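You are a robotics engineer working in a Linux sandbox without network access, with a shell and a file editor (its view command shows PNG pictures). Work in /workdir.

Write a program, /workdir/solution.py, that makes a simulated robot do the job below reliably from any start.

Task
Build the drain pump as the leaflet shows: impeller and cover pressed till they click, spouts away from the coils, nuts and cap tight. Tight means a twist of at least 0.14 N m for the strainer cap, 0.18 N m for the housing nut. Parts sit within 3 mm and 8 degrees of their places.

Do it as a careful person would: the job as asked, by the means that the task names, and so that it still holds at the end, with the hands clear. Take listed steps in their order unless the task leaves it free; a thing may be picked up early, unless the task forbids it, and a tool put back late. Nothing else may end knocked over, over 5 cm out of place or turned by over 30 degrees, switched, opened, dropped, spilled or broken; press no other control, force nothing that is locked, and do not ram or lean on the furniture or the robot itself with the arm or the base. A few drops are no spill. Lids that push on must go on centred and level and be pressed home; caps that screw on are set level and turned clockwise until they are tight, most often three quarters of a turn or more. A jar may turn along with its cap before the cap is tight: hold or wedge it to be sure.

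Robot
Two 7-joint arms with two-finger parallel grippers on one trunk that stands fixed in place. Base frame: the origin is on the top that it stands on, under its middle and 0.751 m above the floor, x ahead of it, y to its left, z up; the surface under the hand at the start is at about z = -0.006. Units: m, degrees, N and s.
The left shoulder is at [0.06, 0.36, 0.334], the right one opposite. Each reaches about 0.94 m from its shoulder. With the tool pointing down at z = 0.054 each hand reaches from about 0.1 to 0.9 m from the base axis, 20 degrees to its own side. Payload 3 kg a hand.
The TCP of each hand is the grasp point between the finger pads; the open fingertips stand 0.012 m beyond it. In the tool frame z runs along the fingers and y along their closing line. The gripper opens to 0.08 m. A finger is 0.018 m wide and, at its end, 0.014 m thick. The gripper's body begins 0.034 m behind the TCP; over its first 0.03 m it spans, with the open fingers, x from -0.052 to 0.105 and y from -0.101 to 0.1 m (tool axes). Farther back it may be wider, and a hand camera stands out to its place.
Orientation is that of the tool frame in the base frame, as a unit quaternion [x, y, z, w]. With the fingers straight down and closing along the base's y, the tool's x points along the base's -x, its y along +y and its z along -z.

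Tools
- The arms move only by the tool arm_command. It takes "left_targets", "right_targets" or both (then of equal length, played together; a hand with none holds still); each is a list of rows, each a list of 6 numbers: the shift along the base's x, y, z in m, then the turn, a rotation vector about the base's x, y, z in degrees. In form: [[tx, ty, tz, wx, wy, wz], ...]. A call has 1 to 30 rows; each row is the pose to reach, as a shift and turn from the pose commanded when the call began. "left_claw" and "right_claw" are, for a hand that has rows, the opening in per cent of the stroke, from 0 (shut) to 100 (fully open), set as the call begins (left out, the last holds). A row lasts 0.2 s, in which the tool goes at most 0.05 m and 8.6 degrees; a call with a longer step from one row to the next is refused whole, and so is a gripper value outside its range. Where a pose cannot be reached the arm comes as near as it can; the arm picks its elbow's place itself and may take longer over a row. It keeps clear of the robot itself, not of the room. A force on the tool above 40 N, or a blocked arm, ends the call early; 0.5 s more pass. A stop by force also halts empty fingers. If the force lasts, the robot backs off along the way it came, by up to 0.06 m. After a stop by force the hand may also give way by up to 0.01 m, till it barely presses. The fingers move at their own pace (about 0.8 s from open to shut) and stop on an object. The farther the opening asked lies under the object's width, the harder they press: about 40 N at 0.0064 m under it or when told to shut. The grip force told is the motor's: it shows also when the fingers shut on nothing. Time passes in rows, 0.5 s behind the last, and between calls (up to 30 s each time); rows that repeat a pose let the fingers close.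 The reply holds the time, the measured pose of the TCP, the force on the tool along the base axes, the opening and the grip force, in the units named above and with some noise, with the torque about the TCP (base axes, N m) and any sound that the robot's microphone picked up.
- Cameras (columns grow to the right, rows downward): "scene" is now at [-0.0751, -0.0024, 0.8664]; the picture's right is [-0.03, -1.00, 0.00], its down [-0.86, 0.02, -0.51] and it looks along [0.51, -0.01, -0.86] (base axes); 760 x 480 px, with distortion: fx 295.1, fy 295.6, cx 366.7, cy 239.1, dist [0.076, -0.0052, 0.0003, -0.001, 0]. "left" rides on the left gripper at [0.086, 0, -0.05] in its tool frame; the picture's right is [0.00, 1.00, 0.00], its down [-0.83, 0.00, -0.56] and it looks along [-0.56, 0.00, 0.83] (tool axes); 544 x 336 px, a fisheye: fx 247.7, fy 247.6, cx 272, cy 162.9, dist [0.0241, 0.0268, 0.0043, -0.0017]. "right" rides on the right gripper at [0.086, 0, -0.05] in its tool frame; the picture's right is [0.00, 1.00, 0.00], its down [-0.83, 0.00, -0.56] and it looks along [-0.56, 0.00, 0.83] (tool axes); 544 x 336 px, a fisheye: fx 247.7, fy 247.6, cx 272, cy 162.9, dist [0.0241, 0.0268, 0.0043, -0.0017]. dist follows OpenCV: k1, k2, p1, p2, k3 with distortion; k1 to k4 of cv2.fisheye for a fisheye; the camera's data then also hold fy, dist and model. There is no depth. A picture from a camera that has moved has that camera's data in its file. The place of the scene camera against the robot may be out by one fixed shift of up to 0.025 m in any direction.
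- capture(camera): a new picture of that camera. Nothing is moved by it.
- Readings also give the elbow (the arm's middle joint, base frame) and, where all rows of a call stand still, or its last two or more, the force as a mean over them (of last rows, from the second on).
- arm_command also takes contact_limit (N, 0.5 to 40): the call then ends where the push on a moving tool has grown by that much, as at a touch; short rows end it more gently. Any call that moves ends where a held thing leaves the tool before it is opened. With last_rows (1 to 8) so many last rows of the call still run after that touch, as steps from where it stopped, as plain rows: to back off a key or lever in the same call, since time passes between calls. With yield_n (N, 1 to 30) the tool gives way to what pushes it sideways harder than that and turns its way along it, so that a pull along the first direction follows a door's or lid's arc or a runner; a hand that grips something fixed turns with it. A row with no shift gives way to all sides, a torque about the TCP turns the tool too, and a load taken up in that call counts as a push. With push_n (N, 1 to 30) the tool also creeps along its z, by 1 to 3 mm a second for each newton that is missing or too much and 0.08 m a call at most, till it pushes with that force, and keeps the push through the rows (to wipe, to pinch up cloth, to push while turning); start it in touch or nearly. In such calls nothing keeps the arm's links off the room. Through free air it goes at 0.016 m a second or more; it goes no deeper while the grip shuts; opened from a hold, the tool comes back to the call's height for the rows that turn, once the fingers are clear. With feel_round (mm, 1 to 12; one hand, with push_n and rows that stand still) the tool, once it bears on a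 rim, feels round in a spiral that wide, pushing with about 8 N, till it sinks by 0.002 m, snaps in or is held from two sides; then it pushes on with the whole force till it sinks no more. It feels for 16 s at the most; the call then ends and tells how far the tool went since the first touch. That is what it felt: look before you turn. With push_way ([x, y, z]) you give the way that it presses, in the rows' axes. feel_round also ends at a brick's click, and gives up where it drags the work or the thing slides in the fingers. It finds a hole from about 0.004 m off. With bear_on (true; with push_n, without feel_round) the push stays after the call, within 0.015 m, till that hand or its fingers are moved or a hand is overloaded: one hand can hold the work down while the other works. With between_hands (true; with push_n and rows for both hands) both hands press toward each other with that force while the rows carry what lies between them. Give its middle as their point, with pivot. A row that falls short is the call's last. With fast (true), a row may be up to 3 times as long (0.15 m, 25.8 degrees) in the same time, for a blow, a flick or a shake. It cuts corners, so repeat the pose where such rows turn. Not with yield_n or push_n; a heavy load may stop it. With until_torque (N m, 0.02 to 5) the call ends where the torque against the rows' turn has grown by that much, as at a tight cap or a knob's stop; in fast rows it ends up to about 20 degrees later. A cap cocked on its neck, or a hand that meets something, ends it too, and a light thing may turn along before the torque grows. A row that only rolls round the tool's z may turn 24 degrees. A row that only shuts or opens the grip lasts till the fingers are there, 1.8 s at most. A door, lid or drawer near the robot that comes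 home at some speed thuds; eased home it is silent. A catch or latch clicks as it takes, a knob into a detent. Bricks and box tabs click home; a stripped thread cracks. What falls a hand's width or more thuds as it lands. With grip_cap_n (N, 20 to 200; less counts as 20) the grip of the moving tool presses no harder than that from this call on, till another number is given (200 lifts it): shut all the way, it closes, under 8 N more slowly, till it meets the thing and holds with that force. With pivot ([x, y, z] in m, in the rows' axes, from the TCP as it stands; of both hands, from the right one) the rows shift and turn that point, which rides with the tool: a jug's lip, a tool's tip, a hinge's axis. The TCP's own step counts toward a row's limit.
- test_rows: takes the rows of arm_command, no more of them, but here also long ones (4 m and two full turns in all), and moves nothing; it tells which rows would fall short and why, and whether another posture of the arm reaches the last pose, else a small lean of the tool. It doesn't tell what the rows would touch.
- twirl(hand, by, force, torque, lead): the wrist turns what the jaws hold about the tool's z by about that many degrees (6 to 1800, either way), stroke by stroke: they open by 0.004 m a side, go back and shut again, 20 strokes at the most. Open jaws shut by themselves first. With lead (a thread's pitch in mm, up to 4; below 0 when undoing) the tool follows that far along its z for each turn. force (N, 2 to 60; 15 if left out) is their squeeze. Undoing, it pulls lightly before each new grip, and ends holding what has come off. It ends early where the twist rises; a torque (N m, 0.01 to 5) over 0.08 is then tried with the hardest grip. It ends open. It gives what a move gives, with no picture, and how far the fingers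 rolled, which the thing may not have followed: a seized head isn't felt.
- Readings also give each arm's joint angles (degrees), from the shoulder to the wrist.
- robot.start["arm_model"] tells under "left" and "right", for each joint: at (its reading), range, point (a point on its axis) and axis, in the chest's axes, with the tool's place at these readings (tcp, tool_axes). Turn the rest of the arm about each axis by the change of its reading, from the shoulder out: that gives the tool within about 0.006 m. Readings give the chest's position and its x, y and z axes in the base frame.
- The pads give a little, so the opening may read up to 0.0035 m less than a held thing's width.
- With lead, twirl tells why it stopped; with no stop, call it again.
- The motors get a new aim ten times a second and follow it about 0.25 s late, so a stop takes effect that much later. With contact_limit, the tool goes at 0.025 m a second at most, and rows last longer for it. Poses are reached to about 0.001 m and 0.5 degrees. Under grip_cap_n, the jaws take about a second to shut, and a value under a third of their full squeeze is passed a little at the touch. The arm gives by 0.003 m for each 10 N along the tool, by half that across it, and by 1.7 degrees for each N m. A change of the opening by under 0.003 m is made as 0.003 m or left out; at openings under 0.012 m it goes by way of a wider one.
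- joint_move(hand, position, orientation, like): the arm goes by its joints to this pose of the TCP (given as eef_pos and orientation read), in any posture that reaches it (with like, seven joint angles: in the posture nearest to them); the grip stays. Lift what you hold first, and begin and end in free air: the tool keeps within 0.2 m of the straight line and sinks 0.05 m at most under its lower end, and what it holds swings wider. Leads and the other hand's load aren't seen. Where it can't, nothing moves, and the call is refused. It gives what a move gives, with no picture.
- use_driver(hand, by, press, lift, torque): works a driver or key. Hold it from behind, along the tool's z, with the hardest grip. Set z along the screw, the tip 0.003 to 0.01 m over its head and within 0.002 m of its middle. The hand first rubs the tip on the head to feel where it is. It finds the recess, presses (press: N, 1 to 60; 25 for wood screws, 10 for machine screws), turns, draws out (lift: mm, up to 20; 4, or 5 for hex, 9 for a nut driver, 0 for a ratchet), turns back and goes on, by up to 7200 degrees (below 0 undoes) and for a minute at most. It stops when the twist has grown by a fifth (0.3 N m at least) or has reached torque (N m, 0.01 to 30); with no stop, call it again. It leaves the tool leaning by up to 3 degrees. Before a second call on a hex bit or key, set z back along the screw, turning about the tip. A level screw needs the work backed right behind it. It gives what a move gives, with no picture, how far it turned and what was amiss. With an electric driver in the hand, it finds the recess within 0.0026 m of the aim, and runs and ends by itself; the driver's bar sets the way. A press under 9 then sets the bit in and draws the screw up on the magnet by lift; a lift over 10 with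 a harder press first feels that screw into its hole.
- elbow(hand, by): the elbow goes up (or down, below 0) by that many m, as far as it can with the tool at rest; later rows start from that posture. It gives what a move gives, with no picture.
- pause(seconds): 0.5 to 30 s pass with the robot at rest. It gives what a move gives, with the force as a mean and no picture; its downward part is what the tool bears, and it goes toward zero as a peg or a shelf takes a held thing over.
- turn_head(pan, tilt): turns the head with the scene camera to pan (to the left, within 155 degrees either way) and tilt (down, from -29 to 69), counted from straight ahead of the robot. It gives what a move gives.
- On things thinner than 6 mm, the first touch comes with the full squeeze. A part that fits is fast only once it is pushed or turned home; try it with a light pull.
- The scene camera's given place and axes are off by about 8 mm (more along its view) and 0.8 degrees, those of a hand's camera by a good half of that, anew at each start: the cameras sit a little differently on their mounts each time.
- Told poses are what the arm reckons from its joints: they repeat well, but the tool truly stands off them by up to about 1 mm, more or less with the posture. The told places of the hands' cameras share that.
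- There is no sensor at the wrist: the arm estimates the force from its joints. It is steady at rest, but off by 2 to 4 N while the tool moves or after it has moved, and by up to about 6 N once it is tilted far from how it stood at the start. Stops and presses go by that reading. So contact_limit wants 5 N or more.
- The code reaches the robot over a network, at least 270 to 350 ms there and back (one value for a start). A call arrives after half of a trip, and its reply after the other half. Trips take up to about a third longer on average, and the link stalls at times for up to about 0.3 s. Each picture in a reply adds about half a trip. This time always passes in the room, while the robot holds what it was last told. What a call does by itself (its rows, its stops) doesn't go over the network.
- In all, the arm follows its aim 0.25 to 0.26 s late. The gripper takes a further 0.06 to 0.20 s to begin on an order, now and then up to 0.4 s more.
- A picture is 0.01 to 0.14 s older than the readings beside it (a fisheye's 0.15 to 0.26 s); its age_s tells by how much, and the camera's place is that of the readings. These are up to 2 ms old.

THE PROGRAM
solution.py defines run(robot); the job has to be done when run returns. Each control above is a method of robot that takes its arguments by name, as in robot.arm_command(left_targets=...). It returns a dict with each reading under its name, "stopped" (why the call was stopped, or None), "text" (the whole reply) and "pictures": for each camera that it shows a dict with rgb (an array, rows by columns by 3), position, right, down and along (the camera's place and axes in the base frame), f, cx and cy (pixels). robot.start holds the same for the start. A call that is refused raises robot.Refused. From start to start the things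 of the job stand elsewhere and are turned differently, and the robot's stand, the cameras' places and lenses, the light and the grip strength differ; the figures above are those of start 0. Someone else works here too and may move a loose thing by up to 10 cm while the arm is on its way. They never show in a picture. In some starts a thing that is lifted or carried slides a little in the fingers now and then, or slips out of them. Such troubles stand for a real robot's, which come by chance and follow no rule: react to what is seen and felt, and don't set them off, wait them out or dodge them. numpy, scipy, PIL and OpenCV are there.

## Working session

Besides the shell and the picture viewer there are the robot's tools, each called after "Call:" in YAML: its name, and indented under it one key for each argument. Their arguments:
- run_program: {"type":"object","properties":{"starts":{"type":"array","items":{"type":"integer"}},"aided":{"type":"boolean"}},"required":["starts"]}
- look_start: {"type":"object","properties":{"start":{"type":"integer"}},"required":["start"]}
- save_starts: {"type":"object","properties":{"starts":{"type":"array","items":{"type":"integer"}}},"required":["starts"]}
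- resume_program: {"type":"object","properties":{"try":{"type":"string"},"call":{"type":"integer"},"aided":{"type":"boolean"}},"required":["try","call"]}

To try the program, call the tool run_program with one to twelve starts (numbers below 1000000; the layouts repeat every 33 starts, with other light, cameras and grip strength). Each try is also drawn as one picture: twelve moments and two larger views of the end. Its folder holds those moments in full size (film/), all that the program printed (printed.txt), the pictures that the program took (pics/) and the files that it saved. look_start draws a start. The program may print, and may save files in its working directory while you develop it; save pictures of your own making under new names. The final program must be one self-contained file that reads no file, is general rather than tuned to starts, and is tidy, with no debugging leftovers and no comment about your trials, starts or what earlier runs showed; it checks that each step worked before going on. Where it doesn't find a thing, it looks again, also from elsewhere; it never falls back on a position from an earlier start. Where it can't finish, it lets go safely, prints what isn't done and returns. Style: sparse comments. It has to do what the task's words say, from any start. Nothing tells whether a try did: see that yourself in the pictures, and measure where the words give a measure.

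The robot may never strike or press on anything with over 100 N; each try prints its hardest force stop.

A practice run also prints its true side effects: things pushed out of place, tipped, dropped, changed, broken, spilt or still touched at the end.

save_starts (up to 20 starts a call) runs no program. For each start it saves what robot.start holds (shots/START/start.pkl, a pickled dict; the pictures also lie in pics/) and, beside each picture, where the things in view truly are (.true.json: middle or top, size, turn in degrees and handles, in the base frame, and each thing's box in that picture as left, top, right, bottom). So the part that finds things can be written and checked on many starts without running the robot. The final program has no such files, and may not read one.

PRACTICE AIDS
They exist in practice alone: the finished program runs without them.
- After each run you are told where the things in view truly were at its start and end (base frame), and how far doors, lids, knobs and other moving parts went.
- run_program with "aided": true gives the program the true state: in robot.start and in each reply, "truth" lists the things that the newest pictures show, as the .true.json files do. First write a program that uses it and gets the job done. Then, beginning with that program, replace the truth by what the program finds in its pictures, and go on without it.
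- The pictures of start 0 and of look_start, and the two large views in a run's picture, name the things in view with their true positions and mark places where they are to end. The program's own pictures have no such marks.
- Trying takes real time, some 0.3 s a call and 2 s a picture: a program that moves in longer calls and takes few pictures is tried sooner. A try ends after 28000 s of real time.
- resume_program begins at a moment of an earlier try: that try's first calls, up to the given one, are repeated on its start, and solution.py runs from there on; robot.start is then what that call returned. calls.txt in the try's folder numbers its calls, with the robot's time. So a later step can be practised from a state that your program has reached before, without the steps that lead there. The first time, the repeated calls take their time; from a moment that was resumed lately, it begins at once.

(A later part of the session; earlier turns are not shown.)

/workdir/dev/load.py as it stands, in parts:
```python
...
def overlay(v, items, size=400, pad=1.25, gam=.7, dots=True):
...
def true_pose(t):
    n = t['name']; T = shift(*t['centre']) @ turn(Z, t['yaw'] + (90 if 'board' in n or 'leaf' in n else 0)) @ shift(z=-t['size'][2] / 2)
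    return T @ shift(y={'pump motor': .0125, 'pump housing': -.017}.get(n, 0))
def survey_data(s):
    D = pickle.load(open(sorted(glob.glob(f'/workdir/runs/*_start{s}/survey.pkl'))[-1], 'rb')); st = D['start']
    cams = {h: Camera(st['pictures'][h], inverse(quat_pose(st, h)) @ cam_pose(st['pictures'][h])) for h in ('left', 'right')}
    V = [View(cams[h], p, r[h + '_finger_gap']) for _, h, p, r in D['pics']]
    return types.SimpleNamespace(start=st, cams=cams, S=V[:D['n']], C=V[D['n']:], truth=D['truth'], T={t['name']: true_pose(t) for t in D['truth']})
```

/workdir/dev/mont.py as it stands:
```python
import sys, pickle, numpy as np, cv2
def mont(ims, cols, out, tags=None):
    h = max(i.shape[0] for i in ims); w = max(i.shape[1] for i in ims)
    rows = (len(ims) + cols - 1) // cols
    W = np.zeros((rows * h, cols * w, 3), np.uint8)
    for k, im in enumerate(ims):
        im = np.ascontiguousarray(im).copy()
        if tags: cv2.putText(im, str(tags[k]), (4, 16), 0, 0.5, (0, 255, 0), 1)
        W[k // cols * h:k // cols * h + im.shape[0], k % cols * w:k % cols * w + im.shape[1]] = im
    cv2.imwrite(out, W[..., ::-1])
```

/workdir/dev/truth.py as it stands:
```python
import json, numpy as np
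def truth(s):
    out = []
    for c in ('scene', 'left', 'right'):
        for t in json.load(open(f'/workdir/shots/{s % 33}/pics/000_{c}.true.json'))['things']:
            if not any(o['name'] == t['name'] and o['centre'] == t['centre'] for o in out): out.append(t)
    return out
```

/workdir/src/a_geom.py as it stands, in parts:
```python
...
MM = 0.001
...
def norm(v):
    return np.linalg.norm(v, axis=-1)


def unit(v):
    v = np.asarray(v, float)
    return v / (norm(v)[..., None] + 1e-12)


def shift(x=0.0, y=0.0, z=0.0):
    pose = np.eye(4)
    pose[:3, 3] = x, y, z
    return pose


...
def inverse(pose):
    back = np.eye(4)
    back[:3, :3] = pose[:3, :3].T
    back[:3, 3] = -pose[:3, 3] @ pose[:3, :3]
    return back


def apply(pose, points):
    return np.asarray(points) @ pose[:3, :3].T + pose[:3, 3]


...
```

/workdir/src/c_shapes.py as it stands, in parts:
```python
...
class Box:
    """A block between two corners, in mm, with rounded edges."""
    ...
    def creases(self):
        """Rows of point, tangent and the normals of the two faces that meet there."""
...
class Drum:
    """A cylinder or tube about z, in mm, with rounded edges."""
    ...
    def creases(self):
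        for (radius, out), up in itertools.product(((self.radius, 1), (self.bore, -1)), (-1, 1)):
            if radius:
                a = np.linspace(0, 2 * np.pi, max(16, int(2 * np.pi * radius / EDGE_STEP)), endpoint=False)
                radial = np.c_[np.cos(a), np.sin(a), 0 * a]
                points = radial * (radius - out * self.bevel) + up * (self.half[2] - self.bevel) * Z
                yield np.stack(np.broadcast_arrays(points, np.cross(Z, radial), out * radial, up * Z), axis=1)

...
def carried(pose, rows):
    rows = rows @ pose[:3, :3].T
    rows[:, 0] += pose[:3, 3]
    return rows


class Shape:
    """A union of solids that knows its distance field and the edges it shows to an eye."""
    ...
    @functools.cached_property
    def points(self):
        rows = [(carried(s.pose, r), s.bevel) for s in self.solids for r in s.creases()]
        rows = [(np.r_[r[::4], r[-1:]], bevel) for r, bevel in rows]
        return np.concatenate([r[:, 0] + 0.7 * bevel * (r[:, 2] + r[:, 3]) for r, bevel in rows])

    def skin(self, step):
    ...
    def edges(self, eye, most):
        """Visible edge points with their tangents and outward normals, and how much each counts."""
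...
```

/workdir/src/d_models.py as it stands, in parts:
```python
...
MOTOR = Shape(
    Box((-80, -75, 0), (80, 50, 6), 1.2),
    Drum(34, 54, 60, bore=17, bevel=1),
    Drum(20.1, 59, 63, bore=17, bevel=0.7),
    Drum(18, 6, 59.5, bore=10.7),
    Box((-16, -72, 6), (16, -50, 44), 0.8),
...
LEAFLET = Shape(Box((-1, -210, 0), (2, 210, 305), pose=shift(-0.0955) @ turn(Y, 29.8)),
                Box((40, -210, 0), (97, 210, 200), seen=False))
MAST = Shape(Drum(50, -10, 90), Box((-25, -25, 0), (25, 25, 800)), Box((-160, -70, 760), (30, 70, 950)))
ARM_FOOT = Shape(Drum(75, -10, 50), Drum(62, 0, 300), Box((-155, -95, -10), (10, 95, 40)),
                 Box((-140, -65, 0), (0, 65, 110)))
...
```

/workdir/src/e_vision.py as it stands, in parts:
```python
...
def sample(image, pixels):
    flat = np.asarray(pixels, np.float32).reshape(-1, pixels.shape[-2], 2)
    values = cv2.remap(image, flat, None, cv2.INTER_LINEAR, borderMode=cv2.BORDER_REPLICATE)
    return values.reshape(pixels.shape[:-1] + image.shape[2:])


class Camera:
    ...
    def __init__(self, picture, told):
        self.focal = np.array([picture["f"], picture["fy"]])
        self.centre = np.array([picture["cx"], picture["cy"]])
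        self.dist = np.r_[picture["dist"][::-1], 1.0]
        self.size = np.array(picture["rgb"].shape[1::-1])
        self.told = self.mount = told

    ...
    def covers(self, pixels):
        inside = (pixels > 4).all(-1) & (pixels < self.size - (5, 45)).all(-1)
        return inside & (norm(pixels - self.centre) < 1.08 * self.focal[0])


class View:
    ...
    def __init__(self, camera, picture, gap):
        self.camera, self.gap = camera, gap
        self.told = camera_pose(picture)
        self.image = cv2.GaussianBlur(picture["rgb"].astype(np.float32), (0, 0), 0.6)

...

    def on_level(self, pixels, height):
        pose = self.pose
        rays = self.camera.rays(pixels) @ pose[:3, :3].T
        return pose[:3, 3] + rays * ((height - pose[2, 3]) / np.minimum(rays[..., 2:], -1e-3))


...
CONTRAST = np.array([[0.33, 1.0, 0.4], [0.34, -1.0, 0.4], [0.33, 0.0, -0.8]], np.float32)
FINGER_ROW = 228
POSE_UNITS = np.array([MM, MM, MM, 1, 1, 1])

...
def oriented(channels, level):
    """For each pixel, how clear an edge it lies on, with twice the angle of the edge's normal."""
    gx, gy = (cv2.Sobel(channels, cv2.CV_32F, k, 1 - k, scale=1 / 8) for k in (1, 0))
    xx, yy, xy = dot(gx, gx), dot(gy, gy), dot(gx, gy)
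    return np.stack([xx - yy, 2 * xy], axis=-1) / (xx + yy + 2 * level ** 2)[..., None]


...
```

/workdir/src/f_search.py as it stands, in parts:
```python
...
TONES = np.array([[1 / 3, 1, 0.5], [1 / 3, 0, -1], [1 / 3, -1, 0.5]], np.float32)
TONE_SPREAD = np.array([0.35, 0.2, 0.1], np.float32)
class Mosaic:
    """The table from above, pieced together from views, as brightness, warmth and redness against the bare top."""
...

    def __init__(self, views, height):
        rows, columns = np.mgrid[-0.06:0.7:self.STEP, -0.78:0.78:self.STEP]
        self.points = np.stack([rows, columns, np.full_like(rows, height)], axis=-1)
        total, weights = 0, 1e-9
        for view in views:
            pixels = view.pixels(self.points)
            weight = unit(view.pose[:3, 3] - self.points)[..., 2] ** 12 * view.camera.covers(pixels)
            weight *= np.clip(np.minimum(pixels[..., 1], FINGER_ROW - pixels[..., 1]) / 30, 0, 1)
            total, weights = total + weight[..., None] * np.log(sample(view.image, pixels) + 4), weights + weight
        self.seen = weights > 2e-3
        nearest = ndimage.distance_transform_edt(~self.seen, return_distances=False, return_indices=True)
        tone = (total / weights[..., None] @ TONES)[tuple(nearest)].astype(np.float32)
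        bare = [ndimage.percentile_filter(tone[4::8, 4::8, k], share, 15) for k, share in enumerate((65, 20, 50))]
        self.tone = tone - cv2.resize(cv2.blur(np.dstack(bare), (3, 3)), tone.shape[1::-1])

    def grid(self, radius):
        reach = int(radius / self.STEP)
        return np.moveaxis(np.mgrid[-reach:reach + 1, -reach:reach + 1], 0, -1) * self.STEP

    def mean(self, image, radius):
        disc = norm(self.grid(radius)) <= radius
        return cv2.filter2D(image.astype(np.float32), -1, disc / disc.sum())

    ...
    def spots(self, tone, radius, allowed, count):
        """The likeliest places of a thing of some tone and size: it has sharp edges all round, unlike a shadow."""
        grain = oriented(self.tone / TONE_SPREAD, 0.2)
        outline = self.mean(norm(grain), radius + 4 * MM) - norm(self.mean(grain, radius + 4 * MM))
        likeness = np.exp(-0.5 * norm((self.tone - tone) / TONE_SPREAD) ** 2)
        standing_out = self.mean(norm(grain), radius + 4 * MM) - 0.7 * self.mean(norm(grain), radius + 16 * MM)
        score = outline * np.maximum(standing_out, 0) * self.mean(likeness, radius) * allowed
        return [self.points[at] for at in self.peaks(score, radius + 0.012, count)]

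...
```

View /workdir/v/a.png

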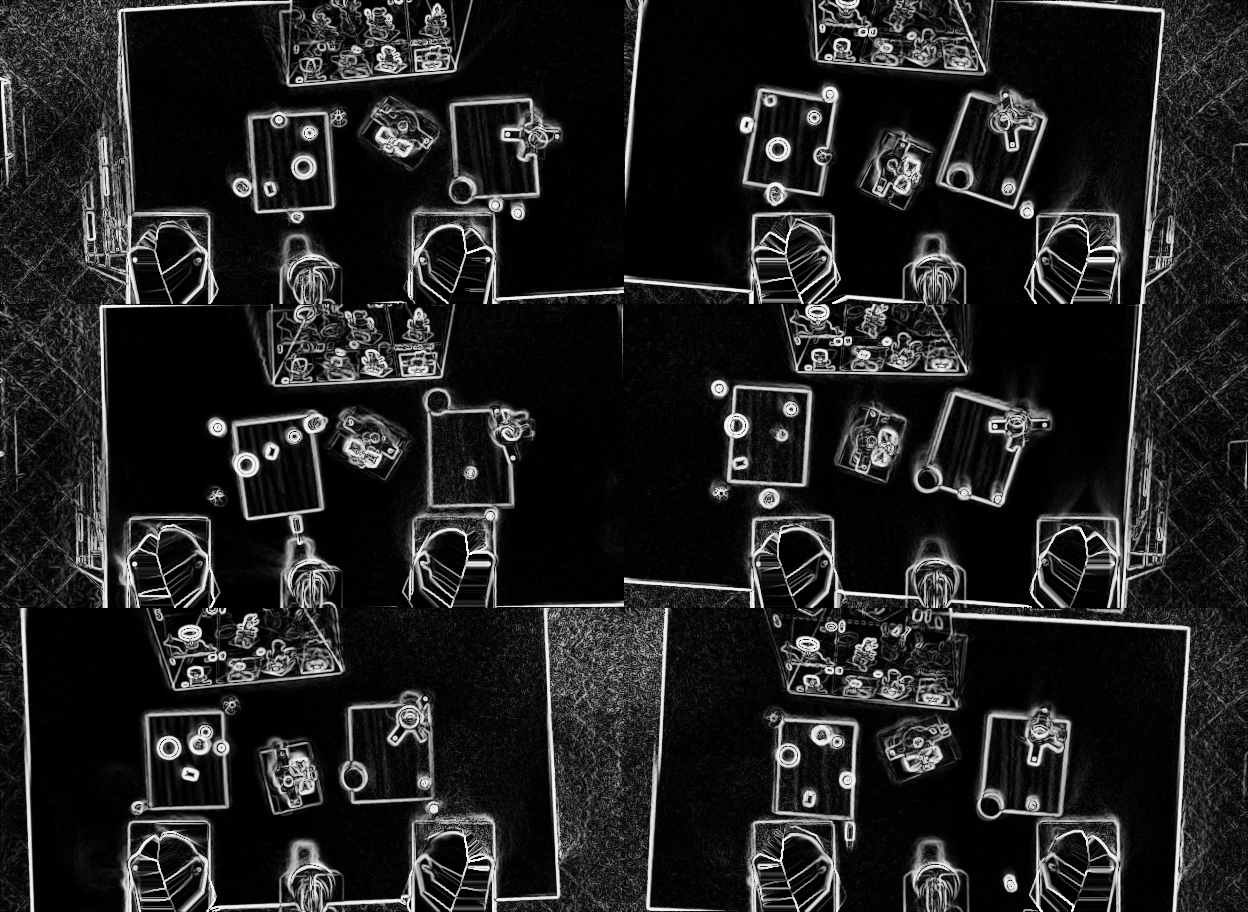

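```bash
cd /workdir && python3 - <<'E'
p='/workdir/src/f_search.py'; s=open(p).read()
a=s.index('    def __init__(self, views, height)'); b=s.index('    def grid')
s=s[:a]+'''    def __init__(self, views, height, others=()):
        rows, columns = np.mgrid[-0.06:0.7:self.STEP, -0.78:0.78:self.STEP]
        self.points = np.stack([rows, columns, np.full_like(rows, height)], axis=-1)
        total, weights = 0, 1e-9
        for view in views:
            pixels = view.pixels(self.points)
            weight = unit(view.pose[:3, 3] - self.points)[..., 2] ** 12 * sample(view.openness(others), pixels)
            total, weights = total + weight[..., None] * np.log(sample(view.image, pixels) + 4), weights + weight
        self.seen = weights > 1e-3
        nearest = ndimage.distance_transform_edt(~self.seen, return_distances=False, return_indices=True)
        tone = (total / weights[..., None] @ TONES)[tuple(nearest)].astype(np.float32)
        bare = [ndimage.percentile_filter(tone[4::8, 4::8, k], share, 15) for k, share in enumerate((65, 20, 50))]
        self.tone = tone - cv2.resize(cv2.blur(np.dstack(bare), (3, 3)), tone.shape[1::-1])
        self.grain = oriented(self.tone / TONE_SPREAD, 0.2) * self.seen[..., None]
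        patches = ndimage.label(self.seen & (self.mean(norm(self.grain), 6 * MM) < 0.1))[0]
        self.bare = patches == np.bincount(patches.ravel(), minlength=2)[1:].argmax() + 1
        outline = cv2.convexHull(np.argwhere(self.bare.T).astype(np.int32))
        self.top = cv2.fillPoly(np.zeros(rows.shape, np.uint8), [outline] * bool(self.bare.any()), 1) > 0

'''+s[b:]
a=s.index('        grain = oriented(self.tone / TONE_SPREAD, 0.2)\n        outline'); b=s.index('        return [self.points[at] for')
s=s[:a]+'''        outline = self.mean(norm(self.grain), radius + 4 * MM) - norm(self.mean(self.grain, radius + 4 * MM))
        likeness = np.exp(-0.5 * norm((self.tone - tone) / TONE_SPREAD) ** 2)
        score = self.mean(likeness, radius) - 0.7 * self.mean(likeness, radius + 16 * MM)
        score *= np.clip(outline - 0.03, 0, 6 * MM / radius) * allowed * self.top
'''+s[b:]
open(p,'w').write(s)
p='/workdir/src/e_vision.py'; s=open(p).read()
s=s.replace('''    def on_level(''','''    def openness(self, others):
        """For each pixel, 0 on the hand, on the other shapes and at the border, and 1 well clear of them."""
        mask = np.zeros(self.image.shape[:2], np.uint8)
        cv2.circle(mask, self.camera.centre.astype(int), int(FIELD * self.camera.focal[0]), 1, -1)
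        mask[FINGER_ROW:] = mask[0] = mask[:, [0, -1]] = 0
        fade = np.minimum(cv2.distanceTransform(mask, cv2.DIST_L2, 3) / 30, 1)
        for shape, pose in others:
            for corners in shape.corners:
                points = apply(inverse(self.pose) @ pose, corners)
                points = points[unit(points)[:, 2] > -0.3]
                if len(points):
                    cv2.fillConvexPoly(mask, cv2.convexHull(self.camera.pixels(points).astype(np.int32)), 0)
        return fade * np.minimum(cv2.distanceTransform(mask, cv2.DIST_L2, 3) / 6, 1)

    def on_level(''')
s=s.replace("< 1.08 * self.focal[0]","< FIELD * self.focal[0]").replace("FINGER_ROW = 228\n","FIELD, FINGER_ROW = 1.08, 228\n")
open(p,'w').write(s)
p='/workdir/src/c_shapes.py'; s=open(p).read()
s=s.replace('''    def points(self):
        rows = [(carried(s.pose, r), s.bevel) for s in self.solids for r in s.creases()]
        rows = [(np.r_[r[::4], r[-1:]], bevel) for r, bevel in rows]
        return np.concatenate([r[:, 0] + 0.7 * bevel * (r[:, 2] + r[:, 3]) for r, bevel in rows])
''','''    def corners(self):
        """For each solid, points along its edges."""
        rows = [(carried(s.pose, np.concatenate([np.r_[r[::4], r[-1:]] for r in s.creases()])), s) for s in self.solids]
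        return [r[:, 0] + 0.7 * s.bevel * (r[:, 2] + r[:, 3]) for r, s in rows]

    @functools.cached_property
    def points(self):
        return np.concatenate(self.corners)
''')
open(p,'w').write(s)
E
cat > /tmp/a.py <<'E'
exec(open('/workdir/dev/load.py').read())
np.set_printoptions(precision=2)
cal=pickle.load(open('/tmp/cal.pkl','rb')); ims=[]
TN={'pump housing':((-.6,0,0),.035),'blue strainer':((-.95,-.58,.06),.018),'red pump seal':((-.6,.7,.24),.026),'strainer cap':((-.85,.02,.02),.028),'yellow terminal cover':((.08,.75,-.24),.013),'brass bearing':((-.5,.68,-.12),.016),'housing nut':((-.95,.15,0),.0125),'magnet rotor':((-1,0,.02),.014),'white impeller':((.15,.02,0),.02)}
for s in range(33,45):
    D=survey_data(s); t0=time.time(); K=[(LEAFLET,D.T['pump leaflet']),(MAST,np.eye(4)),(ARM_FOOT,shift(.06,.36)),(ARM_FOOT,shift(.06,-.36))]
    m=Mosaic(D.S,.035,K); T=D.T['pump motor']
    sp=m.spots((-.7,.8,.06),.04,True,5); d=norm(apply(inverse(T),sp)[:,:2]-(0,-.04)); print(s,'motor',d.argmin(),round(d.min()*1000),end='')
    for h,cam in D.cams.items(): cam.mount=cal[s,h][0]
    z=T[2,3]
    m=Mosaic(D.S,z+.018,K+[(MOTOR,T)]); ims.append(np.dstack([norm(m.grain)*255,m.top*m.seen*60,m.bare*80]).astype(np.uint8)[::-1,::-1])
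    ok=norm(apply(inverse(D.T['rotor board']),m.points)[...,:2]-(.07,-.05))>.016
    for n,(tone,r) in TN.items():
        sp=m.spots(tone,r,ok,15)
        for t in D.truth:
            if t['name']==n:
                c=true_pose(t)[:2,3]; d=norm(np.array(sp)[:,:2]-c); print('   ',n.split()[-1],d.argmin(),round(d.min()*1000),end=''); ok&=norm(m.points[...,:2]-c)>max(t['size'][:2])/2+.005
    print()
mont(ims[3:9],2,'v/a.png')
E
python3 /tmp/a.py
```

```text
33 motor 0 7    housing 3 25    strainer 0 2    seal 0 2    cap 0 3    cover 0 3    bearing 0 4    nut 2 1    nut 1 3    rotor 0 1    impeller 2 12
34 motor 2 2    housing 1 22    strainer 0 1    seal 0 2    cap 0 5    cover 0 4    bearing 0 4    nut 0 3    nut 2 1    rotor 0 4    impeller 1 3
35 motor 0 1    housing 2 17    strainer 0 1    seal 0 1    cap 0 2    cover 0 1    bearing 0 2    nut 0 2    nut 10 14    rotor 13 6    impeller 1 3
36 motor 0 2    housing 5 23    strainer 0 1    seal 0 1    cap 0 3    cover 0 1    bearing 0 3    nut 2 5    nut 1 10    rotor 0 2    impeller 3 6
37 motor 0 2    housing 1 5    strainer 0 4    seal 0 3    cap 0 3    cover 0 1    bearing 0 2    nut 2 5    nut 1 4    rotor 0 3    impeller 0 3
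38 motor 1 0    housing 2 8    strainer 0 4    seal 0 1    cap 0 3    cover 0 3    bearing 0 1    nut 2 2    nut 1 14    rotor 9 6    impeller 7 5
39 motor 0 3    housing 6 14    strainer 0 2    seal 0 1    cap 0 4    cover 0 2    bearing 0 4    nut 0 3    nut 2 2    rotor 0 0    impeller 0 12
40 motor 0 5    housing 1 20    strainer 0 0    seal 0 2    cap 0 4    cover 0 2    bearing 0 3    nut 1 7    nut 2 11    rotor 0 1    impeller 7 15
41 motor 1 3    housing 8 12    strainer 0 1    seal 0 1    cap 0 1    cover 0 2    bearing 0 2    nut 0 13    nut 1 8    rotor 7 7    impeller 3 11
42 motor 0 1    housing 7 27    strainer 0 2    seal 0 1    cap 0 5    cover 0 3    bearing 2 1    nut 2 10    nut 1 5    rotor 0 3    impeller 1 7
43 motor 0 1    housing 2 2    strainer 0 1    seal 0 3    cap 0 3    cover 0 2    bearing 0 2    nut 1 12    nut 0 6    rotor 0 5    impeller 0 11
44 motor 2 4    housing 2 4    strainer 0 3    seal 0 1    cap 0 4    cover 0 2    bearing 0 4    nut 0 3    nut 1 4    rotor 0 25    impeller 0 2
```

View /workdir/v/a.png

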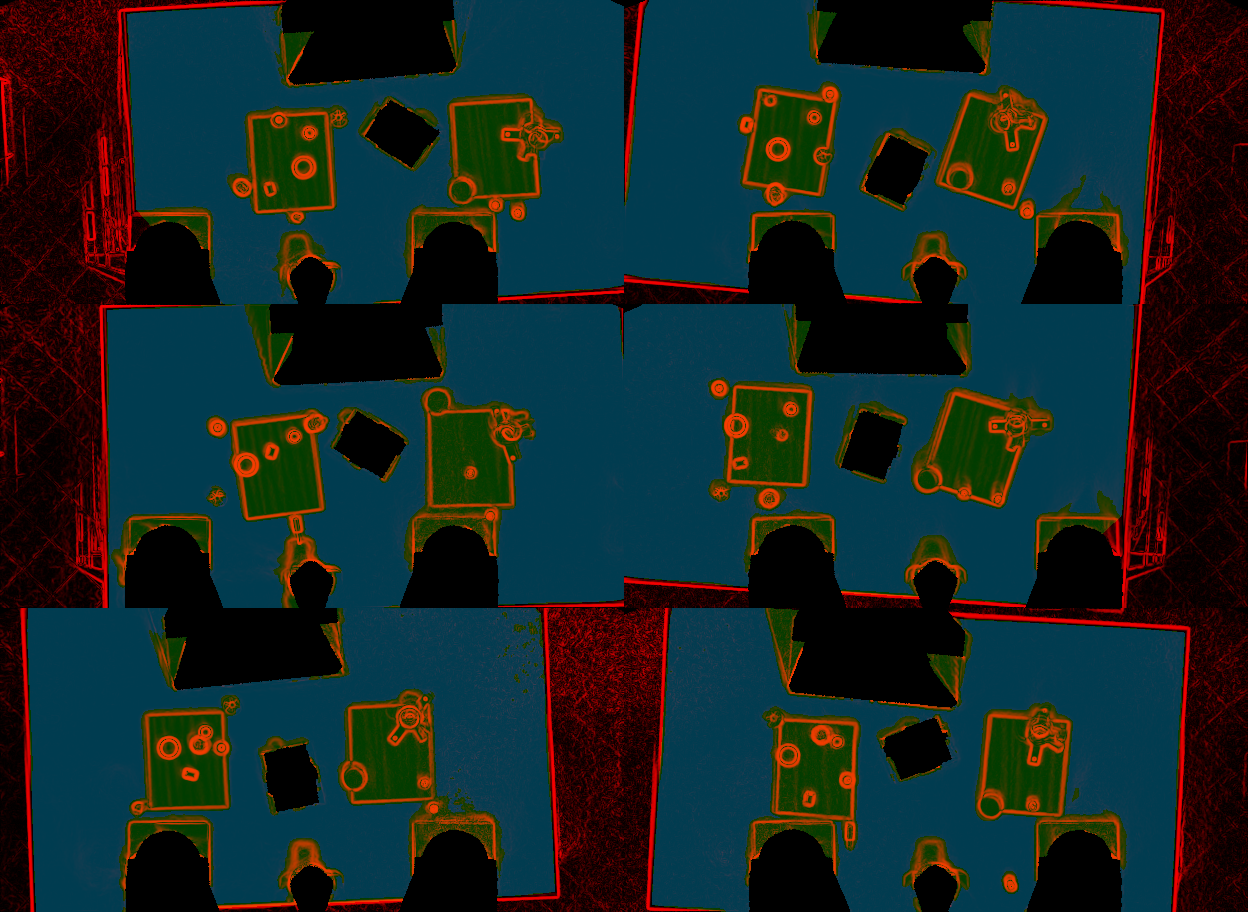

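```bash
cd /workdir && cat > /tmp/b.py <<'E'
exec(open('/workdir/dev/load.py').read())
cal=pickle.load(open('/tmp/cal.pkl','rb')); ims=[]
M2=Shape(Drum(58, -10, 60), Drum(45, 0, 95), Box((-85,-42,85),(42,42,105)),Box((-15, -15, 0), (15, 15, 300)))
PL=Shape(Box((-160,-100,-10),(100,100,0)))
for s in (40,):
    D=survey_data(s)
    for h,cam in D.cams.items(): cam.mount=cal[s,h][0]
    for v in D.S[7::8]: ims.append(overlay(v,[(Shape(Drum(60,0,100)),shift(0,0,0)),][:0]+[(M2,np.eye(4))],500,.7))
    for v in D.S[7:8]+D.S[2:3]: ims.append(overlay(v,[(PL,shift(.06,.36)),(ARM_FOOT,shift(.06,.36))],500,1.1))
    V=sorted(D.C+D.S,key=lambda v:norm(v.pixels(np.array([0,0,.05]))-(272,150)))[:1]+sorted(D.C+D.S,key=lambda v:norm(v.pixels(np.array([.06,.36,.05]))-(272,150)))[:1]
    ims.append(overlay(V[0],[(M2,np.eye(4))],500,1.)); ims.append(overlay(V[1],[(ARM_FOOT,shift(.06,.36)),(PL,shift(.06,.36))],500,1.))
mont(ims,3,'v/a.png')
E
python3 /tmp/b.py
```

```text
(no output)
```

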